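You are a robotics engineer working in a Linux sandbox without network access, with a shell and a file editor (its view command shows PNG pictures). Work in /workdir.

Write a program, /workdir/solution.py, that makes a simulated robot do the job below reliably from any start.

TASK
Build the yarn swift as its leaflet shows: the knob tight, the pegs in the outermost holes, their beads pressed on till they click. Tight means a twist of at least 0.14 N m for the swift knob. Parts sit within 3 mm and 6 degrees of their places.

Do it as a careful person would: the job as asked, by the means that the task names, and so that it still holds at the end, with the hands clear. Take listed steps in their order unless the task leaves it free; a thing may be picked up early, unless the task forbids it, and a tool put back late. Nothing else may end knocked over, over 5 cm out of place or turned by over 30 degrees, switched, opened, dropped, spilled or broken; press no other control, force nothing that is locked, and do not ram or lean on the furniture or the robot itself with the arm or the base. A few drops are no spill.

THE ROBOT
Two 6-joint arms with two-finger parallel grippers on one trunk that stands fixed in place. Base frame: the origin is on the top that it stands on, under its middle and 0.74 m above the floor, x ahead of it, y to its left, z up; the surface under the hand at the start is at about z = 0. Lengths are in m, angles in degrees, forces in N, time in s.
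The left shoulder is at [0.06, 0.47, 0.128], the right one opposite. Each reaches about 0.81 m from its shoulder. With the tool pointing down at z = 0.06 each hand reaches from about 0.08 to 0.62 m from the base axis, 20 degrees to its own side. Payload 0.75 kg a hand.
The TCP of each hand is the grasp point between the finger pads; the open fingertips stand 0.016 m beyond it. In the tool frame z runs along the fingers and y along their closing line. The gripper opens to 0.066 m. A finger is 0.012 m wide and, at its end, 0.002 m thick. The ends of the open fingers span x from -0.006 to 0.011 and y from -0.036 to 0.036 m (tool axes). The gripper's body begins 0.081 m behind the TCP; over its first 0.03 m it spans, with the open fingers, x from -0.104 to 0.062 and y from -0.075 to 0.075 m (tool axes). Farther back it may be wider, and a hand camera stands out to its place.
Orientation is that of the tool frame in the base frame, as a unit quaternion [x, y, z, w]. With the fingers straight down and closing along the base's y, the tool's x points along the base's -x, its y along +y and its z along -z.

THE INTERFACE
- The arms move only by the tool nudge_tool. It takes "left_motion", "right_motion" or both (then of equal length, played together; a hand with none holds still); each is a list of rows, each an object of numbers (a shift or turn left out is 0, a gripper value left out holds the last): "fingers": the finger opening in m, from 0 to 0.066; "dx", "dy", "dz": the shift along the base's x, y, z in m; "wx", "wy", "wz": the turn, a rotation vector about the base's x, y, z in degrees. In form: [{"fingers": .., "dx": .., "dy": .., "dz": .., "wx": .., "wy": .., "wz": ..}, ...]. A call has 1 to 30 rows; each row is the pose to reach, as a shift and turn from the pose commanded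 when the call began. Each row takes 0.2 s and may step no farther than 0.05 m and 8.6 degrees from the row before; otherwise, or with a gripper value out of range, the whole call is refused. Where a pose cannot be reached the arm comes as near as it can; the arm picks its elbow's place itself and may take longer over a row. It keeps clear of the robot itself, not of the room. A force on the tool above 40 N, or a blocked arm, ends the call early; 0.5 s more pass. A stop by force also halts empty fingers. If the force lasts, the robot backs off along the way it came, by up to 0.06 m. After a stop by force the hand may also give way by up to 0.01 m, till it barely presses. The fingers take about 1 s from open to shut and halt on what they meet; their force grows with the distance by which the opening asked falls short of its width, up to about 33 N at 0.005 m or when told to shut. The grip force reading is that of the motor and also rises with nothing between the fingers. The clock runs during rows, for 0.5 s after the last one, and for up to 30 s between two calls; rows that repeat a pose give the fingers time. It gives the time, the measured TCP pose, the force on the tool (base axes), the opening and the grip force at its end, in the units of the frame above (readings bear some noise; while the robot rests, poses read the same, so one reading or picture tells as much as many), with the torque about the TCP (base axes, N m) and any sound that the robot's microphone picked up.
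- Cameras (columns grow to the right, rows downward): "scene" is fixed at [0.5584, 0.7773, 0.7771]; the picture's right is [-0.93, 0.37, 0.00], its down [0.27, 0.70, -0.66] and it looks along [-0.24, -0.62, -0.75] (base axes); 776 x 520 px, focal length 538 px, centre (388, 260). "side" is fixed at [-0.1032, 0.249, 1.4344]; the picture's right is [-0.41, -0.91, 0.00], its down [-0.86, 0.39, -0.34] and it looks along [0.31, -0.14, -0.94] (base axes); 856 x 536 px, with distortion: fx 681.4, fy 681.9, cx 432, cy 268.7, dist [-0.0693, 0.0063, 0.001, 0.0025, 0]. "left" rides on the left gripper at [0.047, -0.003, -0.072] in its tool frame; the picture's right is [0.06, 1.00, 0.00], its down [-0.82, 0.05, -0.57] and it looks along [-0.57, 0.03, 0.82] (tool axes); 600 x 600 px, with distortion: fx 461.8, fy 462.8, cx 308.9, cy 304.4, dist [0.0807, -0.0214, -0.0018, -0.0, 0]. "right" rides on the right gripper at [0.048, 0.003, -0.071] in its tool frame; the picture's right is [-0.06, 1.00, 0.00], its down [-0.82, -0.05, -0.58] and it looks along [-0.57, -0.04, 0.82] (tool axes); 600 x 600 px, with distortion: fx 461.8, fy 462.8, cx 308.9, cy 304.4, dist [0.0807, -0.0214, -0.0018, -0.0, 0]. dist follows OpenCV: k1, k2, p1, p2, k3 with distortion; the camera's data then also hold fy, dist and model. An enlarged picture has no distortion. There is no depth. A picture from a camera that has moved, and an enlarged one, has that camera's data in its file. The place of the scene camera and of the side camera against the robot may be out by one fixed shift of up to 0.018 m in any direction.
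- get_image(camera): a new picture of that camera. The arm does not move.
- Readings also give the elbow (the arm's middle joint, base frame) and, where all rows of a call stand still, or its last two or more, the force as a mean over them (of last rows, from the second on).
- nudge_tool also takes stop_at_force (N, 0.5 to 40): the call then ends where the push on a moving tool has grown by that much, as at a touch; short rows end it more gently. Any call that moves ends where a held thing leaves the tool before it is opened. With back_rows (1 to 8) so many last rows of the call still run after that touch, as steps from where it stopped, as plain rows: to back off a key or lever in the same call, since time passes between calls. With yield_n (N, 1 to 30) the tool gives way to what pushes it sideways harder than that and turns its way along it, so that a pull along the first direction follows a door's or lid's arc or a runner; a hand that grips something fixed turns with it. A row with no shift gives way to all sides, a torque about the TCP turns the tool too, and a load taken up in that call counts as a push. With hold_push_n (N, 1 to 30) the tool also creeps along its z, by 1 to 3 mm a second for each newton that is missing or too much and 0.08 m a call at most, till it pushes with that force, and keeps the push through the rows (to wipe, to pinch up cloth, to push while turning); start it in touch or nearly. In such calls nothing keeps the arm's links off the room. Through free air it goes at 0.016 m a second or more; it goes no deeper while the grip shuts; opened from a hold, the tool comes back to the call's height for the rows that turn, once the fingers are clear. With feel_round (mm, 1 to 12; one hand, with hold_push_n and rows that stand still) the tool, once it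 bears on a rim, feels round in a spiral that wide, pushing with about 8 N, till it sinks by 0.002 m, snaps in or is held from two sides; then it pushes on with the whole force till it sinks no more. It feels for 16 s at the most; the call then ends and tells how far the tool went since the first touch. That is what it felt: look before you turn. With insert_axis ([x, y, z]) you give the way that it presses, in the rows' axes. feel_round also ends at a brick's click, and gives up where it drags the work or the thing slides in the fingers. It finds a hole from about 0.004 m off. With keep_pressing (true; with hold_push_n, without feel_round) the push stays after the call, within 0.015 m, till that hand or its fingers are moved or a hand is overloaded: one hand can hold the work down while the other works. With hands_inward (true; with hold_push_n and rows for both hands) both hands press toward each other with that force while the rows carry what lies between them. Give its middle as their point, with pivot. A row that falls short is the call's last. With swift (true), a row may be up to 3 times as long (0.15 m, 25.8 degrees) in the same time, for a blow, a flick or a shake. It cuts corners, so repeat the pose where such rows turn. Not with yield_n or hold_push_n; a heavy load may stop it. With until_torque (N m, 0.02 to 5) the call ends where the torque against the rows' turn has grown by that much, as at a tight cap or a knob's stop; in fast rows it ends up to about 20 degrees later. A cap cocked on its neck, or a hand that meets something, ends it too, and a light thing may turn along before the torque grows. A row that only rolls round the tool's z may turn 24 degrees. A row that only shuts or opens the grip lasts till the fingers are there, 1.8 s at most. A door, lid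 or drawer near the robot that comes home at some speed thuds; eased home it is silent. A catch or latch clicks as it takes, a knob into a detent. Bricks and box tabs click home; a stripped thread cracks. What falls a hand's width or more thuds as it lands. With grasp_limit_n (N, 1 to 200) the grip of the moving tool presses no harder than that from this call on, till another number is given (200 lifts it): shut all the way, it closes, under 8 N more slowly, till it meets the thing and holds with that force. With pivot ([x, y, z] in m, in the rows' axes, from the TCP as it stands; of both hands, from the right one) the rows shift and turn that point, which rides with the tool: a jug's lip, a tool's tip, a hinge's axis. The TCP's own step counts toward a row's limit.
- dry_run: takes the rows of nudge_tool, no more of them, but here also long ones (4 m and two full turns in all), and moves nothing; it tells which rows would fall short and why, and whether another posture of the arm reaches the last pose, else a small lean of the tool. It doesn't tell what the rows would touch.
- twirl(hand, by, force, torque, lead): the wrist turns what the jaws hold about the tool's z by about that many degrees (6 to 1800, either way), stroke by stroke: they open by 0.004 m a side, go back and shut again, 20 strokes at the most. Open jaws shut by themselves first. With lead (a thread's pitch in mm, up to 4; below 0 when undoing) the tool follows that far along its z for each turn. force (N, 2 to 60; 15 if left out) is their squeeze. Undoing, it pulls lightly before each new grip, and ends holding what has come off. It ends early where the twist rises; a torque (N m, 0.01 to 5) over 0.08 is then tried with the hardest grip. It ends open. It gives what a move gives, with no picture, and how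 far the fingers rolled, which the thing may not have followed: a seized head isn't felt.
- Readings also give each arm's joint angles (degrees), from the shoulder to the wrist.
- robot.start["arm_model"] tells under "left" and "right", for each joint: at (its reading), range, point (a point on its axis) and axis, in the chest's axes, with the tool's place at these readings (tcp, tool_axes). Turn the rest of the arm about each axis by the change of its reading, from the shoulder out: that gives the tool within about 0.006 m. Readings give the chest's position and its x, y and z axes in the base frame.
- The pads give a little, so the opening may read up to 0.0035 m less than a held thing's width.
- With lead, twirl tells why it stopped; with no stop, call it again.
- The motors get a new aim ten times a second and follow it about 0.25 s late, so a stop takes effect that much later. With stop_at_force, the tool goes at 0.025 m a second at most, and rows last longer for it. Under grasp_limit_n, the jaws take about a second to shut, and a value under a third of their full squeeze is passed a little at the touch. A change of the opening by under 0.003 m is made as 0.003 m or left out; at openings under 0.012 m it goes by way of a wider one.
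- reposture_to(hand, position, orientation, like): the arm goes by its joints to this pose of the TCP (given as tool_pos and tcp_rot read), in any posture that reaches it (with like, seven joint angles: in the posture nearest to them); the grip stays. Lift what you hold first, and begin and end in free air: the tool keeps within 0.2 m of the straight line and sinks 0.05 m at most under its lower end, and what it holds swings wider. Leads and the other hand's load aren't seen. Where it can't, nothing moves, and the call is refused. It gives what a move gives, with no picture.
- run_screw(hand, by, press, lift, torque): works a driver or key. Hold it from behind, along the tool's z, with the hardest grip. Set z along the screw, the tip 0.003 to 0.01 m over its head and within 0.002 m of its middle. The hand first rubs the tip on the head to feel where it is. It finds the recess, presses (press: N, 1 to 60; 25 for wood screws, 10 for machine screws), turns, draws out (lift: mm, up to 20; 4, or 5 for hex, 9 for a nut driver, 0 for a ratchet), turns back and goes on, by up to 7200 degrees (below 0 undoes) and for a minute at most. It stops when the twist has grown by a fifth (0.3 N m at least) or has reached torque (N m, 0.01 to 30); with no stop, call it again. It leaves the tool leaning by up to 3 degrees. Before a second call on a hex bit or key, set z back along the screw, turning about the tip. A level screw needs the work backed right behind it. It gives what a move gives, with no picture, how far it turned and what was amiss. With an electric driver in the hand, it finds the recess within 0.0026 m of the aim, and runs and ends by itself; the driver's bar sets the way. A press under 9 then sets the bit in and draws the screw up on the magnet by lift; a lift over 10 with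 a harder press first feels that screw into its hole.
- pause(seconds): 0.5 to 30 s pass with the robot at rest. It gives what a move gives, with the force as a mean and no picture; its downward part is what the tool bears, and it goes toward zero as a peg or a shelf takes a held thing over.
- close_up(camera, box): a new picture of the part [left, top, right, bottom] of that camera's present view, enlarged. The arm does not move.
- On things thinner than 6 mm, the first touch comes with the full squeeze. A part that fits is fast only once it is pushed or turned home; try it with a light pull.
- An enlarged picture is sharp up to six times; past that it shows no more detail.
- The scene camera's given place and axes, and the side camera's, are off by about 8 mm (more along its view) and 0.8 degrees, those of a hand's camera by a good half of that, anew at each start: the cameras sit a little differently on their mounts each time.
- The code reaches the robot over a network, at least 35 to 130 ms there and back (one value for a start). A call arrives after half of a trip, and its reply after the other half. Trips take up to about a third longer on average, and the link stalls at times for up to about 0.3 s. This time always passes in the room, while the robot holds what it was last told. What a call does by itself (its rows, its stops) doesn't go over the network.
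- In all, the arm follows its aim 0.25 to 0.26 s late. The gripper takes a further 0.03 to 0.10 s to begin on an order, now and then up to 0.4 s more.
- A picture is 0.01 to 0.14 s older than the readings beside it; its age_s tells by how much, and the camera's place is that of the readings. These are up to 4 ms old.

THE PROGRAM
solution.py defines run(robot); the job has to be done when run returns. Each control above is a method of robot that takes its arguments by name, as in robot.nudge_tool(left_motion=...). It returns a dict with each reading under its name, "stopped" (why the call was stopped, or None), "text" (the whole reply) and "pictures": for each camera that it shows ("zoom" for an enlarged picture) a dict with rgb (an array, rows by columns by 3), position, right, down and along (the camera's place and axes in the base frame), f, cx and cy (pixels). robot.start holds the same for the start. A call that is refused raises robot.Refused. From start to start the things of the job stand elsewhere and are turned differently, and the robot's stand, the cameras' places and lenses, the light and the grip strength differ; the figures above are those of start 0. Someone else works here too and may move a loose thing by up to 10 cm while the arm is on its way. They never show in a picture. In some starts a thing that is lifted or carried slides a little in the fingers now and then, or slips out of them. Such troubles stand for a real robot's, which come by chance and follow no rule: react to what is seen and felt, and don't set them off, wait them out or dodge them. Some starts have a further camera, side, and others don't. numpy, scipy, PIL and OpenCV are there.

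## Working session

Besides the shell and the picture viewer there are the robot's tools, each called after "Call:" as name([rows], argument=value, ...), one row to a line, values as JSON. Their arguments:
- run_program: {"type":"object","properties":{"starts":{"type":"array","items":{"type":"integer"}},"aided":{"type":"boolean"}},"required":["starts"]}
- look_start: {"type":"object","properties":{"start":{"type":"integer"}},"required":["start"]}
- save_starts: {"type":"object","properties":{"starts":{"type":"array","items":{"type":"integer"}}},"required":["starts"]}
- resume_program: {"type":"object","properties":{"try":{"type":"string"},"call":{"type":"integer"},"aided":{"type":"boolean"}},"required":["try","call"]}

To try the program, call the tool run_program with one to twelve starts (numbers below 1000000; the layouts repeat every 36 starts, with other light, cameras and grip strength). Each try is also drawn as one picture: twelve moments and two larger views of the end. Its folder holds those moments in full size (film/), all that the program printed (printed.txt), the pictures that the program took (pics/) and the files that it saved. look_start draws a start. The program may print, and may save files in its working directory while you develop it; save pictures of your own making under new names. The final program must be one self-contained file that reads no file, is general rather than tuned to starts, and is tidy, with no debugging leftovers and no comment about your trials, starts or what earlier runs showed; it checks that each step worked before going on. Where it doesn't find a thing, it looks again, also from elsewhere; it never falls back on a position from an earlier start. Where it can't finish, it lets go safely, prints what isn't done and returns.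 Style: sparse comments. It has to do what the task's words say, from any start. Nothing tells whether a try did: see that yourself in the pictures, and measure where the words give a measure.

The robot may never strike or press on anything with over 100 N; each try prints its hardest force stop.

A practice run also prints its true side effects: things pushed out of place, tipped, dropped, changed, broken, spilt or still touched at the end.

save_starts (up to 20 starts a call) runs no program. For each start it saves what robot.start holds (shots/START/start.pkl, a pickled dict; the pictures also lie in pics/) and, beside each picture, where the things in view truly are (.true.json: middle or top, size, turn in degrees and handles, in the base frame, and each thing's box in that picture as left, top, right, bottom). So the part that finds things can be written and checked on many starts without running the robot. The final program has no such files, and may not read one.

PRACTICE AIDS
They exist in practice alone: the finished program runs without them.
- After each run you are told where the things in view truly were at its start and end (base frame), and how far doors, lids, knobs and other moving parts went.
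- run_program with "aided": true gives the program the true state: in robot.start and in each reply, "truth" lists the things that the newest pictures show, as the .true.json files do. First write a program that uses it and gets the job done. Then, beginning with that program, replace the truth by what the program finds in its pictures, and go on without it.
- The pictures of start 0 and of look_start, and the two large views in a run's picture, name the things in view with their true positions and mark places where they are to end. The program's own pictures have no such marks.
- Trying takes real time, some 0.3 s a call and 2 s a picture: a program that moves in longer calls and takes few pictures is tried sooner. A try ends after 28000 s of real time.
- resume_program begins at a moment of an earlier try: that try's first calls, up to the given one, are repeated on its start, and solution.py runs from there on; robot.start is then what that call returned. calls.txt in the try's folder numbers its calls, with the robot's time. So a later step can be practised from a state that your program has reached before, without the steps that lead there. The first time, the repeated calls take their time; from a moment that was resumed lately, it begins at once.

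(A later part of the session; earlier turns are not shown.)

```bash
cd /workdir && cat src/d_find.py src/e_plan.py
```

```text
class Table:
    """The table from above: where it is bare, and where the leaflets and the wall stand."""
    CELL = .005

    def __init__(self, views):
        self.cells = np.moveaxis(np.mgrid[-.1:.8:self.CELL, -.7:.7:self.CELL, 0:1][..., 0], 0, -1)
        bare, white, count = np.zeros((3, *self.cells.shape[:2]))
        for view in views:
            u = view.project(self.cells)
            seen = view.at(view.free, u) & (norm(self.cells - view.p) < 3 * view.p[2])
            bare = np.maximum(bare, seen * view.share('table', u))
            white, count = white + seen * view.share('white', u), count + seen
        bare = cv2.morphologyEx(np.uint8(bare > .6), cv2.MORPH_OPEN, np.ones((3, 3)))
        paper = cv2.blur((white / np.maximum(count, 1) > .3) * 1., (7, 7)) > .3
        paper = np.uint8(paper & (bare == 0) & (self.cells[..., 0] > .33))
        paper = cv2.morphologyEx(paper, cv2.MORPH_OPEN, np.ones((7, 15)))
        self.depth = np.cumsum(np.maximum.accumulate(paper), axis=0) * self.CELL
        _, labels, stats, _ = cv2.connectedComponentsWithStats(bare & (self.depth == 0))
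        top = cv2.findNonZero(np.uint8(labels == 1 + stats[1:, 4].argmax()))
        self.top = cv2.fillConvexPoly(np.zeros_like(bare), cv2.convexHull(top), 1) & (self.depth < .012)
        self.room = cv2.distanceTransform(self.top, cv2.DIST_L2, 5) * self.CELL
        self.bare = bare > 0

    def at(self, image, X):
        i = np.rint((X - self.cells[0, 0])[..., :2] / self.CELL).astype(int)
        i = np.clip(i, 0, np.array(image.shape) - 1)
        return image[i[..., 0], i[..., 1]]

    def balls(self, parts):
        """The leaning leaflets, and whatever else covers the table apart from these parts."""
        depth, cells = self.depth[::2, ::4], self.cells[::2, ::4]
        slope = (depth > 0) & (depth < .2)
        leaflets = np.c_[cells[slope][:, :2] + [.008, 0], depth[slope] * 1.37 - .006, np.full(slope.sum(), .01)]
        covered = (self.top > 0) & ~self.bare & (self.depth == 0)
        for part in parts:
            half = part.R[:, 0] * (part.shape.radius - .014) * part.is_bar
            reach = .028 if part.is_bar else part.shape.radius + .014
            covered &= (segment_distance(self.cells, part.p - half, part.p + half) > reach) | (part.kind == 'peg')
        covered = cv2.erode(np.uint8(covered), np.ones((3, 3)))
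        cells = self.cells[::2, ::2][cv2.dilate(covered, np.ones((2, 2)))[::2, ::2] > 0]
        return np.vstack([leaflets, np.c_[cells + .013 * UP, np.full(len(cells), .007)]])


def merit(views, part, others=()):
    """Fits a part that stands on the table; tells from 0 to 1 how well its edges and colours agree."""
    views = [view for view in views if len(view.outline(part, others)[0]) >= 8]
    if not views:
        return 0
    edges = fit(views, [part], [.004, .004, 0, 0, 0, 3 * part.is_bar], others, reaches=(4, 3, 2))
    colours = sorted(view.match(part, np.zeros((1, 3)), others)[0] for view in views)
    return edges * max(np.mean(colours[len(colours) // 2:]), 0)


def peaks(places, scores, floor, apart):
    out = []
    for i in np.argsort(-scores):
        if scores[i] < floor:
            break
        if all(norm(places[i] - places[j]) > apart for j in out):
            out.append(i)
    return out


def round_places(views, kind, table):
    shape, base = SHAPES[kind], .009 * (kind == 'peg')
    cells = np.mgrid[-.1:.75:.0025, -.7:.7:.0025, base:1].reshape(3, -1).T
    cells = cells[table.at(table.room, cells) > 0]
    total = np.zeros(len(cells))
    for view in views:
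        coloured = cv2.dilate(view.classes[..., list(COLOURS).index(shape.colour)], np.ones((9, 9))) * view.free
        likely = np.flatnonzero((view.at(coloured, view.project(cells + UP * (.012 if kind == 'foot' else shape.height * .6))) > 150)
                                & (norm(cells - view.p) < .7))
        tiles = np.floor(cells[likely] / .08) @ [100, 1, 0]
        for tile in np.unique(tiles):
            members = likely[tiles == tile]
            middle = cells[members].mean(0)
            total[members] += np.maximum(view.match(Part(kind, middle), cells[members] - middle), 0) ** 2
    return [Part(kind, cells[i]) for i in peaks(cells, total, .2, .02)[:12]]


def bar_places(views, kind, table):
    shape, X = SHAPES[kind], table.cells + UP * Bar.height
    colours, total = 0, 1e-3
    for view in views:
        u = view.project(X)
        weight = view.at(view.free, u) * view.p[2] ** 4 / norm(X - view.p) ** 6
        colours, total = colours + weight * [view.share(shape.band, u), view.share('wood', u)], total + weight
    band, wood = np.float32(colours / total * table.top)
    around, scores, yaws = grid(.171, table.CELL).reshape(69, 69, 3).transpose(1, 0, 2), [], np.arange(0, 180, 2)
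    for yaw in yaws:
        x, y, _ = np.moveaxis(abs(around @ rot_z(yaw)), -1, 0)
        on, banded = (x < shape.radius) & (y < shape.width / 2), (x > Bar.BAND[0]) & (x < Bar.BAND[1])
        scores.append(np.prod([cv2.filter2D(image, -1, np.float32(mask / mask.sum()))
                               for image, mask in ((band, on & banded), (wood, on & ~banded))], axis=0).ravel())
    cells, scores = table.cells.reshape(-1, 3), np.array(scores)
    places = [Part(kind, cells[i], rot_z(yaws[scores[:, i].argmax()])) for i in peaks(cells, scores.max(0), .08, .05)[:3]]
    for place in places:
        fit(views, [place], [.005, .005, 0, 0, 0, 3], reaches=(10, 7))
    return places


def detect(views, wanted, table, known=()):
    """Finds the wanted number of each kind of part on the table, apart from the known ones."""
    ranked = []
    kinds = set(wanted) | ({'bead', 'collar'} if {'bead', 'collar'} & set(wanted) else set())
    for kind in sorted(kinds):
        places = (bar_places if isinstance(SHAPES[kind], Bar) else round_places)(views, kind, table)
        ranked += [(merit(views, place, known), place) for place in places]
    taken = []
    for score, place in sorted(ranked, key=lambda entry: -entry[0]):
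        if score > .18 and all(norm((place.p - other.p)[:2]) > .015 or other.p[2] > .03 for other in [*known, *taken]):
            place.score = score
            taken.append(place)
    return [place for kind, count in wanted.items() for place in [t for t in taken if t.kind == kind][:count]]



def relocate(views, parts, reach, others=(), step=.0015):
    """Shifts parts that stand on the table to where their colours fit best."""
    shifts = grid(reach, step)
    scores = sum(view.match(part, shifts, [*parts, *others]) for view in views for part in parts)
    best = shifts[np.argmax(scores - .1 * norm(shifts) / reach)]
    for part in parts:
        part.p = part.p + best

Placing = namedtuple('Placing', 'cost p R')
Plan = namedtuple('Plan', 'cost arm p R offset')
NOWHERE = Placing(np.inf, None, None)
ANY_TURN, RISES = range(0, 360, 15), (0, .02, .045)


def opening_for(part):
    return min(part.hold.width + .022, OPEN)


class Scene:
    """What stands where, and how the arms get at it."""
    POLE = np.vstack([ball_ring(.03 * UP, .032, .02), ball_line(.06 * UP, .1 * UP, .037, 3),
                      ball_line(.12 * UP, [-.06, 0, .5], .03, 14)])

    def __init__(self, arms):
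        self.arms, self.loose, self.swift = arms, [], []
        self.table, self.fixed, self.helper = None, self.POLE, None

    def other(self, arm):
        return self.arms[1 - self.arms.index(arm)]

    def obstacles(self, arm=None, without=()):
        """Balls around all things, and around the other arm if one is named."""
        held = [a.load for a in self.arms]
        balls = [part.balls() for part in self.loose + self.swift if part not in without and part not in held]
        return np.vstack([self.fixed, *balls, *([self.other(arm).balls()] if arm else [])])

    def upward(self, arm, q, height):
        p, R = arm.pose(q)
        if height < p[2] + .002:
            return [q]
        inward = unit((arm.shoulder - p) * FLAT)
        tops = p * FLAT + height * UP + np.arange(0, .15, .006)[:, None] * inward
        return arm.line(q, next((top for top in tops if arm.solve(top, R)[2] > arm.LOW[2] + 3), tops[0]))

    def route(self, arm, start, goal, gap):
        """The lowest clear way up, across and down, or None."""
        balls, loaded = self.obstacles(arm), arm.load is not None

        def room(q):
            return min(arm.clearance(q, g, balls, loaded) for g in {gap, arm.gap()})

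        def lowest(q):
            return arm.point(arm.offset if loaded else .016 * UP, q)[2]

        for margin in .022, .012:
            for height in np.arange(min(arm.pose(start)[0][2], arm.pose(goal)[0][2]), .37, .015):
                up, down = self.upward(arm, start, height), self.upward(arm, goal, height)
                across = np.linspace(up[-1], down[-1], int(abs(up[-1] - down[-1]).max() / 2.5) + 2)
                if (all(arm.slack(q) > -2 and lowest(q) > .03 and room(q) > margin for q in across) and
                        all(min(map(room, leg)) > min(room(leg[0]) - .002, .003) for leg in (up, down))):
                    return [leg for leg in (up, list(across), down[::-1]) if len(leg) > 1]
        return None

    def rest_pose(self, arm):
        return arm.solve(arm.shoulder * FLAT + .2 * heading(10 * arm.side) + .3 * UP, tool_axes(10 * arm.side))

    def rests(self, arm):
        return norm(arm.pose()[0] - arm.pose(self.rest_pose(arm))[0]) < .04

    def travel(self, arm, goal, fingers=None):
        other = self.other(arm)
        if other is not self.helper and other.load is None and not self.rests(other):
            self.park(other)
        self.drive(arm, goal, fingers)

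    def park(self, arm):
        self.drive(arm, self.rest_pose(arm))

    def drive(self, arm, goal, fingers=None):
        if arm.name in arm.link.adrift:
            arm.sync()
        gap, start = arm.gap() if fingers is None else fingers, arm.joints()
        legs = self.route(arm, start, goal, gap)
        for via in [] if legs else [self.rest_pose(arm) + np.eye(6)[5] * roll for roll in (0, 90, -90)]:
            halves = self.route(arm, start, via, gap), self.route(arm, via, goal, gap)
            if all(halves):
                legs = halves[0] + halves[1]
                break
        if not legs:
            raise Failed(f'no clear way for the {arm.name} arm')
        arm.follow(legs, fingers=fingers)

    def placing(self, arm, X, offset, R, gap, balls, turns=ANY_TURN, rises=RISES, roll=0):
        """The best of these turns about the vertical for a hand whose point at offset is to be at X."""
        best = NOWHERE
        for angle in turns:
            S = rot_z(angle) @ R
            way = [arm.solve(X - S @ offset + rise * UP, S) for rise in rises]
            slack = min(map(arm.slack, way))
            if slack <= 0:
                continue
            cost = 4 / (slack + 2) + ((way[0][5] - roll) / 130) ** 2 + abs(way[0][3]) / 40
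            if cost < best.cost:
                room = min(arm.clearance(q, gap, balls) for q in way)
                cost += (.01 / room) ** 2 if room > .001 else np.inf
                best = min(best, Placing(cost, X - S @ offset, S), key=lambda placing: placing.cost)
        return best

    def plan(self, part, balls, target=None, arms=None, rises=RISES):
        """The best arm and grip to take a part from among the balls and bring it to a target, or None."""
        plans, there = [], self.obstacles(without=[part, *self.swift])
        for arm in arms or self.arms:
            for pitch in (0,) if part.kind == 'knob' else (0, -10, -20, -30, -40, 15):
                cost = abs(pitch) / 12
                if any(plan.cost < cost for plan in plans):
                    continue
                R, touch = tool_axes(0, pitch), np.array([.002 * (part.kind != 'knob'), 0, part.hold.bite])
                tip = max(R[2] @ (touch - (x, 0, .016)) for x in (-.004, .008))
                offset = touch - R[2] * max(part.hold.height, tip + .0015)
                turns = bearing(part.R[:, 0]) + np.array([0, 180]) if part.is_bar else ANY_TURN
                pick = self.placing(arm, part.p, offset, R, opening_for(part), balls, turns)
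                if pick is not NOWHERE and target is not None:
                    cost += self.placing(arm, target, offset, R, opening_for(part), there, rises=rises).cost
                plans.append(Plan(cost + pick.cost, arm, pick.p, pick.R, offset))
        return min((plan for plan in plans if plan.cost < np.inf), key=lambda plan: plan.cost, default=None)

    def viewpoint(self, arm, X, aside=0, pitch=0, distance=.26):
        """Joints from which the camera sees X, about as far away and aside from the arm's plane as asked."""
        balls, sight = self.obstacles(), rot_y(-20) @ UP
        choices = [(abs(a - aside) / 30 + abs(b - pitch) / 15 + abs(d - distance) / .06, a, b, d)
                   for a in range(-150, 151, 15) for b in range(-40, 21, 10) for d in np.arange(.14, .43, .04)]
        for _, a, b, d in sorted(choices):
            R = tool_axes(bearing(X - arm.shoulder) + a * arm.side, b)
            p = X - R @ (arm.mount[0] + d * sight)
            q = arm.solve(p, R)
            if arm.slack(q) > 3 and (p[2] > .06 and arm.clearance(q, OPEN, balls) > .025 if self.table else
                                     p[2] > .19 and .08 < p[0] < .46):
                return q
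        raise Failed('no place to look from')
```

```bash
cd /workdir && cat src/f_job.py
```

```text
SPINDLE_TOP, SPINDLE_STEP = .1177, .106
SWEEP, GRIP_ON_ARM = .165, .06


class Job(Scene):
    # Bearing from the shoulder, distance, height and pitch of the hand for the views over the table.
    OVERVIEWS = (10, .16, .3, 0), (68, .16, .3, 0), (86, .28, .3, -8), (55, .27, .32, -15), (22, .3, .3, -8)
    FOOT_VIEWS = (-60, -10, .3), (0, -35, .36), (60, -20, .26), (110, 10, .3), (0, 5, .26)

    def __init__(self, robot):
        self.link = Link(robot)
        super().__init__([Arm(self.link, 'right'), Arm(self.link, 'left')])
        self.foot, self.pegs, self.beads = None, {}, {}

    def find(self, kind, parts=None):
        return [part for part in (self.loose if parts is None else parts) if part.kind == kind]

    def cross(self):
        return [part for part in self.swift if part.is_bar or part.kind in ('peg', 'bead')]

    def look(self, arm):
        other = self.other(arm)
        p, R = other.pose()
        screens = [np.array(np.meshgrid(*zip(*box))).reshape(3, -1).T @ R.T + p for box in zip(*hand_boxes(other.gap()))]
        arm.carry()
        return View(arm, self.link.call('get_image', camera=arm.name)['pictures'][arm.name], screens)

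    def look_at(self, arm, X, *wishes):
        self.travel(arm, self.viewpoint(arm, X, *wishes), OPEN)
        return self.look(arm)

    def overviews(self, arm):
        views = []
        for angle, distance, height, pitch in self.OVERVIEWS:
            p = arm.shoulder * FLAT + distance * heading(angle * arm.side) + height * UP
            self.travel(arm, arm.solve(p, tool_axes(angle * arm.side, pitch)), OPEN)
            views.append(self.look(arm))
        return views

    def survey(self):
        """Calibrates both arms on the foot, then maps the table and finds the parts."""
        views, sightings, waiting = [], [], []
        for arm in self.arms:
            views += self.overviews(arm)
            sightings += [(view, spot_foot(view)) for view in views[-len(self.OVERVIEWS):]]
            waiting.append(arm)
            while waiting and any(foot for _, foot in sightings):
                arm = waiting.pop()
                for wishes in self.FOOT_VIEWS:
                    middle = np.median([foot.p for _, foot in sightings if foot], axis=0) * FLAT
                    views.append(self.look_at(arm, middle, *wishes))
                    sightings.append((views[-1], spot_foot(views[-1])))
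        if waiting:
            raise Failed('the foot was not found')
        self.foot = calibrate_roughly(self.arms, [(view, foot) for view, foot in sightings if foot])
        calibrate(self.arms, views, [self.foot], (5, 3, 2))
        self.table = Table(views)
        self.swift, self.loose = [self.foot], detect(views, KIT, self.table, [self.foot])
        calibrate(self.arms, views, self.swift + self.loose, (4, 3, 2, 2))
        self.fixed = np.vstack([self.POLE, self.table.balls(self.swift + self.loose)])
        for arm in self.arms:
            arm.table_colour = np.median([view.table for view in views if view.arm is arm], axis=0)

    def confirm(self, view, part):
        """Whether the view shows the part about where it was; updates its place."""
        others, was = self.loose + self.swift, (part.p, part.R)
        relocate([view], [part], .009, others)
        score = merit([view], part, others)
        trace('confirm', part, score=score)
        if score < .3:
            part.p, part.R = was
        return score >= .3

    def search(self, part):
        """Finds a part that is not where it was, looking from farther and farther off."""
        arms = [arm for arm in self.arms if arm is not self.helper and arm.load is None]
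        arms.sort(key=lambda arm: norm(arm.shoulder - part.p))
        known, views = [other for other in self.loose + self.swift if other is not part], []
        for aside in 0, 60, -60, None, None:
            if aside is None:
                views += self.overviews(arms.pop(0)) if arms else []
            else:
                views.append(self.look_at(arms[0], part.p * FLAT, aside, 0, .36))
            for found in detect(views, {part.kind: 1}, self.table, known):
                if found.score > .4:
                    part.p, part.R = found.p, found.R
                    trace('found', part, score=found.score)
                    return
        raise Failed(f'the {part.kind} was not found')

    def pick(self, part, make_plan):
        """Takes a part from the table, as planned anew whenever it turns out to lie elsewhere."""
        for _ in range(5):
            plan, planned = make_plan(), (part.p, part.R)
            if not plan:
                raise Failed(f'the {part.kind} is out of reach')
            arm = plan.arm
            self.travel(arm, arm.solve(plan.p + .045 * UP, plan.R), opening_for(part))
            if not self.confirm(self.look(arm), part):
                self.search(part)
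            elif norm(part.p - planned[0]) < .005:
                break
        else:
            raise Failed(f'the {part.kind} keeps moving')
        R = part.R @ planned[1].T @ plan.R
        arm.move(part.p + .004 * UP - R @ plan.offset, R)
        arm.settle(plan.offset, part.p, .0007)
        trace('over', part, arm=arm, miss=arm.point(plan.offset) - part.p, plan=plan)
        if not -.006 < arm.grip(0) - part.hold.width < .002:
            raise Failed(f'the {part.kind} was not gripped')
        view, others = self.look(arm), self.loose + self.swift
        relocate([view], [part], .004, others, .001)
        met = fit([view], [part], [.002, .002, 0, 0, 0, 2 * part.is_bar], others)
        arm.take(part)
        trace('gripped', part, arm=arm, met=met)
        return arm

    def check_load(self, view):
        """Measures how the load lies in the fingers now."""
        arm = view.arm
        part, (p, R) = arm.load, arm.pose()
        if arm.gap() < part.hold.width - .006:
            raise Failed(f'the {part.kind} has slipped out')
        met = fit([view], [part], [.001, .0003, .0005, .3, 1.5 * (part.kind != 'bead'), .5], pivot=p + R[:, 2] * part.hold.bite, axes=R)
        arm.take(part)
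        trace('load', part, arm=arm, met=met)

    def release(self, arm, rise):
        part = arm.load
        arm.grip(min(part.hold.width + .014, OPEN))
        arm.load = None
        arm.rise(rise)

    def upright(self, arm, axis=UP):
        """Tool axes, near the present ones, that set the load along an axis."""
        R = arm.pose()[1]
        return align(R @ arm.load_axes[:, 2], axis) @ R

    def put_down(self, arm, spot):
        part = arm.load
        placing = self.placing(arm, spot, arm.offset, self.upright(arm), opening_for(part), self.obstacles(arm))
        if placing is NOWHERE:
            raise Failed(f'no room to put the {part.kind} down')
        self.travel(arm, arm.solve(placing.p + .03 * UP, placing.R))
        arm.move(placing.p + .003 * UP, placing.R)
        arm.settle(arm.offset, spot - .001 * UP, .0007, 3)
        arm.carry()
        part.p, part.R = part.p * FLAT, rot_z(bearing(part.R[:, 0]))
        self.release(arm, .045)
        if not self.confirm(self.look(arm), part):
            self.search(part)

    def choose_site(self):
        """Where the foot should stand: in reach of both hands, with room for the cross to turn."""
        start, sites = self.foot.p, self.foot.p + grid(.26, .01)
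        small = [part for part in self.loose if not part.is_bar and part.kind != 'peg']
        first_peg = min(self.find('peg'), key=lambda peg: norm(peg.p - start * FLAT), default=None)
        balls = self.obstacles(without=[first_peg, *small, *self.swift])
        balls = balls[norm(balls[:, :2] - start[:2]) < .5]
        low, high = balls[balls[:, 2] < .03], balls[abs(balls[:, 2] - .1) < .025 + balls[:, 3]]

        def way(X):
            return segment_distance(X * FLAT, start, sites[:, None])

        sliding = (way(low[:, :3]) - low[:, 3]).min(1) - .065
        turning = (cdist(sites[:, :2], high[:, :2]) - high[:, 3]).min(1) - SWEEP
        reach = {arm: norm((sites - arm.shoulder) * FLAT) for arm in self.arms}
        bars = np.mean([part.p for part in self.loose if part.is_bar], axis=0)
        helper = min(self.arms, key=lambda arm: norm(arm.shoulder - bars))
        cost = (2 * norm(sites - start) + .3 * (norm(sites - start) > 0)
                + 1000 * np.maximum(min(sliding[len(sites) // 2], .012) - sliding, 0)
                + 300 * np.maximum(.014 - turning, 0) + 15 * np.maximum(.04 - turning, 0)
                + 200 * np.maximum(reach[helper] - .535, 0) + 200 * np.maximum(reach[self.other(helper)] - .61, 0)
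                + 10 * np.maximum(np.maximum(*reach.values()) - .52, 0) + .5 * (np.maximum(*reach.values()) > .54)
                + .3 * (way(np.array([part.p for part in small])) < .095).sum(1))
        return sites[cost.argmin()]

    def builders(self, part, site):
        """The arms that may mount a part; pegs and beads need the other one to steady the cross."""
        near = [arm for arm in self.arms if norm((arm.shoulder - site) * FLAT) < .552]
        return near if part.kind == 'knob' else self.arms if part.kind in SEATS else [self.other(arm) for arm in near]

    def plan_mount(self, part, site, balls):
        if part.kind not in SEATS:
            return self.plan(part, balls, None, self.builders(part, site))
        return self.plan(part, balls, site + SPINDLE_TOP * UP, self.builders(part, site), (0, .022, SEATS[part.kind] - SPINDLE_TOP))

    def handy(self, part, site, stand_in=None):
        """Whether a part is out of the foot's way and can be taken when its turn comes."""
        if norm(site - self.foot.p) > .005 and segment_distance(part.p, self.foot.p, site) < .075 + part.shape.radius:
            return False
        levels = {'column': [], 'ring': [], 'bead': np.arange(.09, .19, .016)}.get(part.kind, [.09])
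        if len(levels) and norm(part.p - site) < SWEEP:
            return False
        gone = [other for other in self.loose if list(KIT).index(other.kind) < list(KIT).index(part.kind)]
        balls = np.vstack([self.obstacles(without=[part, stand_in, *gone, *self.swift]), Part('foot', site).balls(),
                           *[ball_ring(site + z * UP, SWEEP - .005, .012) for z in levels]])
        plan = self.plan_mount(part, site, balls)
        return plan is not None and plan.cost < (4 if stand_in else 9)

    def free_spots(self, part, site):
        """Bare places on the table, off the foot's way, with the roomy ones near the part first."""
        cells = self.table.cells[::4, ::4].reshape(-1, 3)
        cells = cells[self.table.at(self.table.room, cells) > .07]
        balls = self.obstacles(without=[part])
        balls = balls[balls[:, 2] < .1]
        room = (cdist(cells[:, :2], balls[:, :2]) - balls[:, 3]).min(1)
        reach = np.min([abs(norm((cells - arm.shoulder) * FLAT) - .35) for arm in self.builders(part, site)], axis=0)
        cost = norm(cells - part.p) + 3 * np.maximum(reach - .12, 0) + 6 * np.maximum(.07 - room, 0)
        free = (room > .04) & (segment_distance(cells, self.foot.p, site) > .11)
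        return cells[free][np.argsort(cost[free])]

    def clear_away(self, part, site):
        """Moves a part to a handy spot, or else to one where the other hand can take over."""
        def plan_to(spot):
            return self.plan(part, self.obstacles(without=[part]), spot)

        def within(arm, spot):
            return norm((spot - arm.shoulder) * FLAT) < (.55 if part.kind == 'knob' else .66)

        reaching = [arm for arm in self.arms if self.plan(part, self.obstacles(without=[part]), None, [arm])]
        spots = [spot for spot in self.free_spots(part, site) if any(within(arm, spot) for arm in reaching)]
        outer = [spot for spot in spots if norm(spot - site) > SWEEP + .06 and any(within(arm, spot) for arm in self.builders(part, site))]
        spot = next((spot for spot in outer[:40] if self.handy(Part(part.kind, spot), site, part) and plan_to(spot)), None)
        if spot is None and len(reaching) == 1:
            taker, balls = [self.other(reaching[0])], self.obstacles(without=[part])
            shared = [spot for spot in spots if within(taker[0], spot)]
            spot = next((spot for spot in shared[:40] if plan_to(spot) and self.plan(Part(part.kind, spot), balls, None, taker)), None)
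        if spot is None:
            raise Failed(f'no spot for the {part.kind}')
        trace('away', part, spot=spot)
        arm = self.pick(part, lambda: plan_to(spot))
        arm.rise(.02)
        self.put_down(arm, spot)

    def slide_foot(self, site):
        foot, was = self.foot, self.foot.p.copy()
        arm = self.pick(foot, lambda: self.plan(foot, self.obstacles(without=[foot]), site, rises=(0, .04, .09)))
        if norm(foot.p - was) < .01:
            p, R = arm.pose()
            for _ in range(3):
                miss = (site - arm.point(arm.offset)) * FLAT
                if norm(miss) > .004:
                    p = p + miss
                    arm.move(p, R, .008)
            arm.relax()
            arm.carry()
            foot.p, foot.R = foot.p * FLAT, np.eye(3)
        self.release(arm, .095)
        if not self.confirm(self.look_at(arm, foot.p), foot):
            self.search(foot)

    def make_room(self):
        """Clears the place where the swift is to stand, and slides the foot there."""
        site = self.choose_site()
        for _ in range(14):
            trace('site', self.foot, site=site)
            movable = [part for part in self.loose if not part.is_bar and part.kind != 'peg']
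            awkward = next((part for part in movable if not self.handy(part, site)), None)
            if awkward:
                self.clear_away(awkward, site)
            elif norm(site - self.foot.p) > .005:
                self.slide_foot(site)
                site = self.choose_site()
                site = site if norm(site - self.foot.p) > .015 else self.foot.p
            else:
                return

    def hub(self):
        return self.foot.p + (SEATS['teal arm'] + Bar.height / 2) * UP

    def cross_yaw(self):
        return bearing(self.find('teal arm', self.swift)[0].R[:, 0])

    def spin(self, parts, angle):
        for part in parts:
            part.shift(self.hub(), np.r_[0, 0, 0, 0, 0, angle])

    def track(self, view, shift=0, swing=0):
        """Updates where the swift stands and how its cross is turned and tipped; tells how well it fits."""
        cross, others = self.cross(), self.loose + self.swift
        post = [part for part in self.swift if part not in cross]
        if shift:
            relocate([view], post, shift, others)
        met = fit([view], post, [.0015, .0015, 0, 0, 0, 0], others)
        if cross:
            bars = [part for part in cross if part.is_bar]
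            back = self.hub() - bars[0].world(Bar.height / 2 * UP)
            for part in cross:
                part.p = part.p + back
            angles, scores = np.arange(-swing, swing + .1, 1.5), []
            for angle in angles:
                self.spin(bars, angle)
                scores.append(sum(view.match(bar, np.zeros((1, 3)))[0] for bar in bars) - abs(angle) / 1000)
                self.spin(bars, -angle)
            self.spin(cross, angles[np.argmax(scores)])
            met = fit([view], cross, [.0005, .0005, .0004, 1.5, 1.5, 2], others, self.hub(), reaches=(12, 8, 5, 3, 2))
        trace('track', self.foot, met=met, cross=cross)
        return met

    def engage(self, arm, seat, depth, tries):
        """From above its seat, feels the load into the mouth that lies that much higher."""
        for attempt in range(6):
            view = self.look(arm)
            self.check_load(view)
            self.track(view, 0, 3)
            place = seat(view)
            X, R = place.world(depth * UP), self.upright(arm, place.R[:, 2])
            if place.kind == 'orange arm':
                R = rot_z(wrap(bearing(place.R[:, 0]) - bearing(R @ arm.load_axes[:, 0]), 180)) @ R
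            arm.move(X + .006 * UP - R @ arm.offset, R, .007)
            arm.settle(arm.offset, X + .004 * UP, .0004)
            trace('aim', arm.load, arm=arm, miss=arm.point(arm.offset) - X, X=X)
            if arm.rub(arm.offset, X, tries):
                trace('in', arm.load, arm=arm, miss=arm.point(arm.offset) - X)
                return place, R
            trace('missed', arm.load, arm=arm, miss=arm.point(arm.offset) - X)
            arm.move(X + .022 * UP - R @ arm.offset, R, .007)
        raise Failed(f'the {arm.load.kind} would not go on')

    def lower(self, arm, X, R):
        """Slides the engaged load down to X, working it free where it catches."""
        for _ in range(12):
            P = arm.point(arm.offset)
            if P[2] < X[2] + .0015:
                return
            z = max(X[2] - .003, P[2] - (.035 if P[2] < SPINDLE_STEP - .004 else .016))
            arm.move(X * FLAT + z * UP - R @ arm.offset, R, .008)
            P = arm.point(arm.offset)
            trace('lower', arm.load, arm=arm, miss=P - X)
            if P[2] > max(z + .005, X[2] + .0015):
                arm.relax()
                if arm.load.kind == 'orange arm' and P[2] < SPINDLE_STEP - .004:
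                    arm.press(.006)
                    for angle in 3, -6, 9, -6:
                        arm.roll(angle, 2)
                else:
                    arm.rub(arm.offset, X * FLAT + P[2] * UP, 4)
        raise Failed(f'the {arm.load.kind} sticks')

    def mounted(self, part, place):
        part.p, part.R = place.p, place.R
        self.loose.remove(part)
        self.swift.append(part)

    def bar_yaws(self, bar):
        """Directions in which to lay a bar on the spindle."""
        if bar.kind == 'orange arm':
            return self.cross_yaw() + np.array([90, 270])
        high, second = self.obstacles(without=self.swift), self.find('orange arm')[0].balls()
        high = high[abs(high[:, 2] - .09) < .01 + high[:, 3]]

        def room(balls, yaw):
            half = SWEEP * heading(yaw)
            return max((segment_distance(balls[:, :3] * FLAT, self.foot.p - half, self.foot.p + half) - balls[:, 3]).min() - .014, .001)

        best = min(range(0, 180, 5), key=lambda yaw: 1 / min(room(high, yaw), room(high, yaw + 90)) + 1 / room(second, yaw))
        return best + np.array([0, 180])

    def stack(self, kind):
        """Puts a part over the spindle."""
        part = self.find(kind)[0]
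        arm = self.pick(part, lambda: self.plan_mount(part, self.foot.p, self.obstacles(without=[part])))
        arm.rise(.02)
        R = self.upright(arm)
        turns = self.bar_yaws(part) - bearing(R @ arm.load_axes[:, 0]) if part.is_bar else ANY_TURN
        yaw = 0

        def seat(_):
            return Part(kind, self.foot.p + SEATS[kind] * UP, rot_z(self.cross_yaw() + 90 if kind == 'orange arm' else yaw))

        placing = self.placing(arm, self.foot.p + SPINDLE_TOP * UP, arm.offset, R, opening_for(part), self.obstacles(arm, self.swift),
                               turns, (0, .022, SEATS[kind] - SPINDLE_TOP), -160 * (kind == 'knob'))
        if placing is NOWHERE:
            raise Failed(f'no room to mount the {kind}')
        self.travel(arm, arm.solve(placing.p + .022 * UP, placing.R))
        yaw = bearing(placing.R @ arm.load_axes[:, 0])
        place, R = self.engage(arm, seat, SPINDLE_TOP - SEATS[kind], 8)
        if kind == 'knob':
            return self.screw(arm)
        self.lower(arm, place.p + .0105 * UP * (kind == 'orange arm'), R)
        arm.relax()
        self.mounted(part, place)
        self.release(arm, max(.135 - arm.pose()[0][2], 0) + .025)
        view = self.look(arm)
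        self.track(view, 0, 6)
        trace('seated', part, view=view, job=self)

    def screw(self, arm):
        """Turns the engaged knob home, stroke by stroke."""
        knob = arm.load
        arm.press(.004)
        for stroke in range(14):
            stopped = arm.roll(162 - arm.command[5], 14, until_torque=.12)
            trace('stroke', knob, arm=arm, stopped=stopped)
            if stopped:
                self.link.adrift.discard(arm.name)
                break
            arm.carry()
            arm.grip(.05)
            if arm.load:
                arm.load = None
                self.mounted(knob, Part('knob', self.foot.p + knob.p[2] * UP))
            arm.roll(-160 - arm.command[5])
            view = self.look(arm)
            met = fit([view], [knob], [.002, .002, .001, 0, 0, 0])
            trace('knob', knob, met=met, arm=arm)
            back = (knob.p - self.foot.p) * FLAT
            for part in self.swift:
                part.p = part.p + back * (part is not knob)
            offset = UP * (knob.hold.height + knob.hold.bite)
            arm.settle(offset, knob.p, .0005)
            arm.grip(0)
        for _ in range(4):
            arm.roll(2, 1)
            trace('tight', knob, arm=arm)
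        arm.relax()
        knob.p = self.foot.p + SEATS['knob'] * UP
        arm.load = knob
        self.release(arm, .04)

    def straddle(self, angle):
        """The pose of a hand over the arm of the cross that points that way."""
        return self.hub() + GRIP_ON_ARM * heading(angle) + .012 * UP, tool_axes(angle + 180)

    def steady(self, helper, ends):
        """Turns one of these ends of the cross to the other hand and holds it there; returns that end."""
        wanted = bearing(self.other(helper).shoulder - helper.shoulder)
        self.track(self.look_at(helper, self.hub(), 0, -10, .26), .009, 45)
        while True:
            def remaining(end):
                return ((wanted - self.cross_yaw() - 90 * end) * helper.side + 35) % 360 - 35

            end = min(ends, key=remaining)
            later = max(int((remaining(end) - 10) // 90), 0)
            grasped = 90 * (end + 2 + later * helper.side)
            p, R = self.straddle(self.cross_yaw() + grasped)
            self.travel(helper, helper.solve(p + .04 * UP, R), .044)
            self.track(self.look(helper), 0, 6)
            start = self.cross_yaw() + grasped
            angle = wrap(wanted + 180 - start)
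            helper.move(*self.straddle(start))
            arc = [helper.solve(*self.straddle(a)) for a in start + np.linspace(0, angle, 20)]
            helper.follow([[helper.joints(), *arc]], .008)
            self.spin(self.cross(), angle)
            if not later:
                break
            helper.rise(.04)
        self.helper = helper
        if abs(helper.grip(0) - Bar.width) > .004:
            raise Failed('the cross was not gripped')
        helper.press(-.006)
        helper.relax()
        self.track(self.look(helper), 0, 6)
        return end

    def let_go_of_cross(self):
        helper, self.helper = self.helper, None
        helper.relax()
        helper.grip(.044)
        helper.rise(.045)

    def hole(self, end):
        bar = self.find('orange arm' if end % 2 else 'teal arm', self.swift)[0]
        outward = np.sign(bar.R[:, 0] @ heading(self.cross_yaw() + 90 * end))
        return Part('peg', bar.world(np.array([outward * Bar.HOLES[-1], 0, .0048])), bar.R)

    def bring_over(self, arm, place, depth):
        rim = [part for part in self.swift if part.is_bar or norm((part.p - place.p) * FLAT) < .02]
        placing = self.placing(arm, place.world(depth * UP), arm.offset, self.upright(arm, place.R[:, 2]), opening_for(place),
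                               self.obstacles(arm, rim), rises=(0, .022, -depth))
        if placing is NOWHERE:
            raise Failed(f'no room to mount the {place.kind}')
        self.travel(arm, arm.solve(placing.p + .022 * UP, placing.R))

    def fetch(self, kind):
        """Takes the nearest part of a kind that can be taken, and waits with it out of the way."""
        def plan(part):
            return self.plan_mount(part, self.foot.p, self.obstacles(without=[part]))

        parts = sorted(self.find(kind), key=lambda part: norm(part.p - self.foot.p))
        part = next((part for part in parts if plan(part)), parts[0])
        arm = self.pick(part, lambda: plan(part))
        arm.rise(.025, .008)
        self.park(arm)
        return arm, part

    def set_peg(self):
        arm, peg = self.fetch('peg')
        end = self.steady(self.other(arm), set(range(4)) - set(self.pegs))
        self.bring_over(arm, self.hole(end), .011)
        place, R = self.engage(arm, lambda _: self.hole(end), .011, 3)
        self.lower(arm, place.p, R)
        arm.relax()
        self.pegs[end] = peg
        self.mounted(peg, place)
        self.release(arm, .07)
        view = self.look(arm)
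        self.track(view)
        trace('seated', peg, view=view, job=self)
        self.let_go_of_cross()

    def set_bead(self):
        arm, bead = self.fetch('bead')
        end = self.steady(self.other(arm), set(self.pegs) - set(self.beads))
        peg = self.pegs[end]

        def seat(view):
            if view:
                met = fit([view], [peg], [.0004, .0004, .0003, 1.2, 1.2, 0], self.loose + self.swift)
                trace('peg', peg, met=met)
            return Part('bead', peg.world(.0805 * UP), peg.R)

        self.bring_over(arm, seat(None), .0085)
        place, R = self.engage(arm, seat, .0085, 3)
        self.link.sounds = ''
        for depth in np.arange(.005, .04, .003):
            arm.press(depth)
            trace('press', bead, arm=arm, miss=arm.point(arm.offset) - place.p, heard=self.link.sounds)
            if 'snap' in self.link.sounds:
                break
            if depth < .006:
                self.helper.press(.004)
        else:
            raise Failed('the bead did not click')
        arm.relax()
        self.beads[end] = bead
        self.mounted(bead, place)
        self.release(arm, .04)
        view = self.look(arm)
        trace('seated', bead, view=view, job=self)
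        self.let_go_of_cross()

    def build(self):
        self.survey()
        self.make_room()
        for kind in SEATS:
            self.stack(kind)
        for step in [self.set_peg] * 4 + [self.set_bead] * 4:
            step()
        for arm in self.arms:
            self.park(arm)


def run(robot):
    Job(robot).build()
```

```bash
cd /workdir && cat dev/dbg.py dev/build.py dev/rs.py
```

```text
# ---------------- debug tail ----------------
import pickle, time, traceback, sys, copy
np.set_printoptions(precision=4, suppress=True, linewidth=200)
LOG, TR = [], []
KIND={'swift foot':'foot','turned column':'column','bearing ring':'ring','brass collar':'collar','teal swift arm':'teal arm','orange swift arm':'orange arm','swift peg':'peg','swift knob':'knob','peg bead':'bead'}
def _strip(r):
    d = {k: v for k, v in r.items() if k not in ('pictures', 'text')}
    d['pictures'] = {c: {k: v for k, v in p.items() if k != 'rgb'} for c, p in r.get('pictures', {}).items()}
    return d
JOB = [None]
_init = Job.__init__
def _i(s, r):
    _init(s, r); JOB[0] = s
Job.__init__ = _i
def _state(j):
    a = lambda x: None if x is None else np.array(x)
    P = j.swift + j.loose; ix = lambda p: P.index(p) if p in P else None
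    return dict(parts=[(p.kind, a(p.p), a(p.R)) for p in P], nswift=len(j.swift), pegs={k: ix(v) for k, v in j.pegs.items()}, beads={k: ix(v) for k, v in j.beads.items()},
                helper=j.helper and j.helper.name, arms={m.name: (a(m.errors), a(m.command), ix(m.load), a(m.offset), a(m.load_axes), a(m.table_colour), m.mount) for m in j.arms})
class Spy:
    def __init__(s, robot):
        s.r = robot; s.start = robot.start; s.Refused = robot.Refused; s.truth = robot.start.get('truth'); s.n = 0; s.clock = 0
        LOG.append(('start', {}, _strip(robot.start), ''))
    def __getattr__(s, name):
        def f(**kw):
            fr = sys._getframe(1); st = []
            while fr and len(st) < 12:
                st.append(fr.f_code.co_name); fr = fr.f_back
            r = getattr(s.r, name)(**kw); s.n += 1; s.clock = r.get('clock', s.clock)
            if 'truth' in r: s.truth = r['truth']
            d = _strip(r); d['n'] = s.n; d['stack'] = st
            if d['pictures'] and JOB[0]: d['state'] = _state(JOB[0])
            if r.get('stopped') or r.get('heard'): TR.append('%d %s %s %s' % (s.n, st[2:6], r.get('heard') or '', (r.get('stopped') or '')[:100]))
            LOG.append((name, kw, d, '')); return r
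        return f
def _f(v):
    if isinstance(v, np.ndarray): return str((v * 1000).round(1).tolist()).replace(' ', '')
    if isinstance(v, float): return '%.2f' % v
    return str(v)[:60]
def trace(what, part=None, **k):
    o = ['%d %.0fs %s' % (SPY.n, SPY.clock, what)]
    if part is not None:
        o.append('%s %s' % (part.kind, _f(part.p)))
        T = [t for t in SPY.truth or [] if KIND.get(t['name']) == part.kind]
        if T and what in ('confirm', 'gripped', 'load', 'seated', 'found', 'knob', 'track', 'peg'):
            c = part.world(UP * (part.shape.height / 2)); t = min(T, key=lambda t: norm(t['centre'] - c))
            o.append('err%s tilt%d/%.1f' % (_f(c - t['centre']), t['tilt'], tilt_of(part.R)))
    a = k.pop('arm', None)
    if a:
        o.append('%s g%.1f F%s' % (a.name[0], a.read('finger_gap') * 1000, str(a.read('wrist_force')).replace(' ', '')))
        if what in ('stroke', 'tight'): o.append('T%.2f q6 %.1f %s' % (a.read('wrist_torque')[2], a.joints()[5], _f(a.pose()[0])))
        if what in ('gripped', 'load'): o.append('off' + _f(a.offset))
    if 'plan' in k: p = k.pop('plan'); o.append('cost%.1f pitch%.0f' % (p.cost, 180 - tilt_of(p.R)))
    if 'cross' in k:
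        c = k.pop('cross')
        if c:
            t = [t for t in SPY.truth or [] if KIND.get(t['name']) == 'teal arm']
            o.append('yaw%.1f tilt%.1f' % (bearing(c[0].R[:, 0]), tilt_of(c[0].R)) + (' (%d,%d)' % (t[0]['yaw'], t[0]['tilt']) if t else ''))
    if 'view' in k:
        v, j = k.pop('view'), k.pop('job'); c = copy.copy(part); oth = [p for p in j.loose + j.swift if p is not part]
        m = fit([v], [c], [.0005, .0005, .002, 0, 0, 0], oth); o.append('met%.2f d%s match%.2f' % (m, _f(c.p - part.p), v.match(c, np.zeros((1, 3)), oth)[0]))
    TR.append(' '.join(o + ['%s=%s' % (n, _f(v)) for n, v in k.items()]))
_run = run
def run(robot):
    global SPY
    SPY = Spy(robot); t = time.process_time()
    try: _run(SPY)
    except Exception:
        e = traceback.format_exc(); TR.append(e); print(' | '.join(l.strip()[-60:] for l in e.split('\n') if 'line' in l or 'Error' in l or 'Failed' in l)[-420:])
    finally:
        j = JOB[0]; pickle.dump(LOG, open('log.pkl', 'wb')); open('trace.txt', 'w').write('\n'.join(TR) + '\n')
        if j and j.table: pickle.dump((j.table.__dict__, j.fixed, _state(j)), open('end.pkl', 'wb'))
        print('cpu %.0f s, %d calls, %d mounted' % (time.process_time() - t, SPY.n, len(j.swift) if j else 0))
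import glob,sys,re
s=''.join(open(f).read().rstrip('\n')+'\n\n' for f in sorted(glob.glob('/workdir/src/*.py'))).rstrip('\n')+'\n'
s=re.sub(r'\n\n+(?=(class|def|@lru_cache|[A-Z_]+ = ))',lambda m:m.group(0) if m.group(0).count('\n')<=3 else '\n\n\n',s)
if 'final' in sys.argv: s=''.join(l for l in s.splitlines(True) if not l.strip().startswith('trace('))
else: s+=open('/workdir/dev/dbg.py').read()+''.join(open(f).read() for f in sys.argv[1:])
open('/workdir/solution.py','w').write(s);compile(s,'s','exec');print(len(s.splitlines()),'lines')
from off import *
import off
off.trace=lambda *a,**k:None
def R_(name): return sorted(glob.glob('/workdir/runs/%s_start%s'%tuple(name.split(':'))))[0]
_L={}
def log(run):
    if run not in _L: _L[run]=readlog(run)
    return _L[run]
def setstate(J,st):
    P=[Part(*p) for p in st['parts']];J.swift,J.loose=P[:st['nswift']],P[st['nswift']:];J.foot=P[0] if P else None
    J.pegs={k:P[i] for k,i in st['pegs'].items()};J.beads={k:P[i] for k,i in st['beads'].items()}
    for a in J.arms:
        a.errors,a.command,l,a.offset,a.load_axes,a.table_colour,a.mount=st['arms'][a.name];a.load=None if l is None else P[l]
        if st['helper']==a.name:J.helper=a
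def restore(run,n):
    """Job at the picture of call n (or the last one before it), and that view."""
    L=log(run)
    class Rb: start=L[0][2]
    J=Job(Rb);e=[l for l in L[1:n+1] if l[2]['pictures']][-1];d=e[2]
    J.link.readings=[l[2] for l in L[:d['n']+1] if 'left_tool_pos' in l[2]][-1];setstate(J,d['state'])
    if os.path.exists(run+'/end.pkl'):
        t,J.fixed,_=pickle.load(open(run+'/end.pkl','rb'));J.table=Table.__new__(Table);J.table.__dict__=t
    J.link.call=lambda name,**k:{'pictures':{k['camera']:picture(d)}}
    v=J.look([a for a in J.arms if a.name==e[1]['camera']][0]);v.truth=d.get('truth');v.n=d['n'];return J,v
if __name__=='__main__':
    ims=[];lab=[];size=450;raw=False
    for a in sys.argv[1:]:
        if ':' in a: run=R_(a)
        elif a=='raw': raw=True
        elif a[0]=='s': size=int(a[1:])
        else:
            J,v=restore(run,int(a));ims.append(v.rgb[:,:,::-1] if raw else draw(v,J.swift+J.loose));lab.append('%s %d %s'%(run[-11:],v.n,v.arm.name))
    mosaic(ims,'/workdir/view/m.png',min(len(ims),1800//size),size,size,lab)
```

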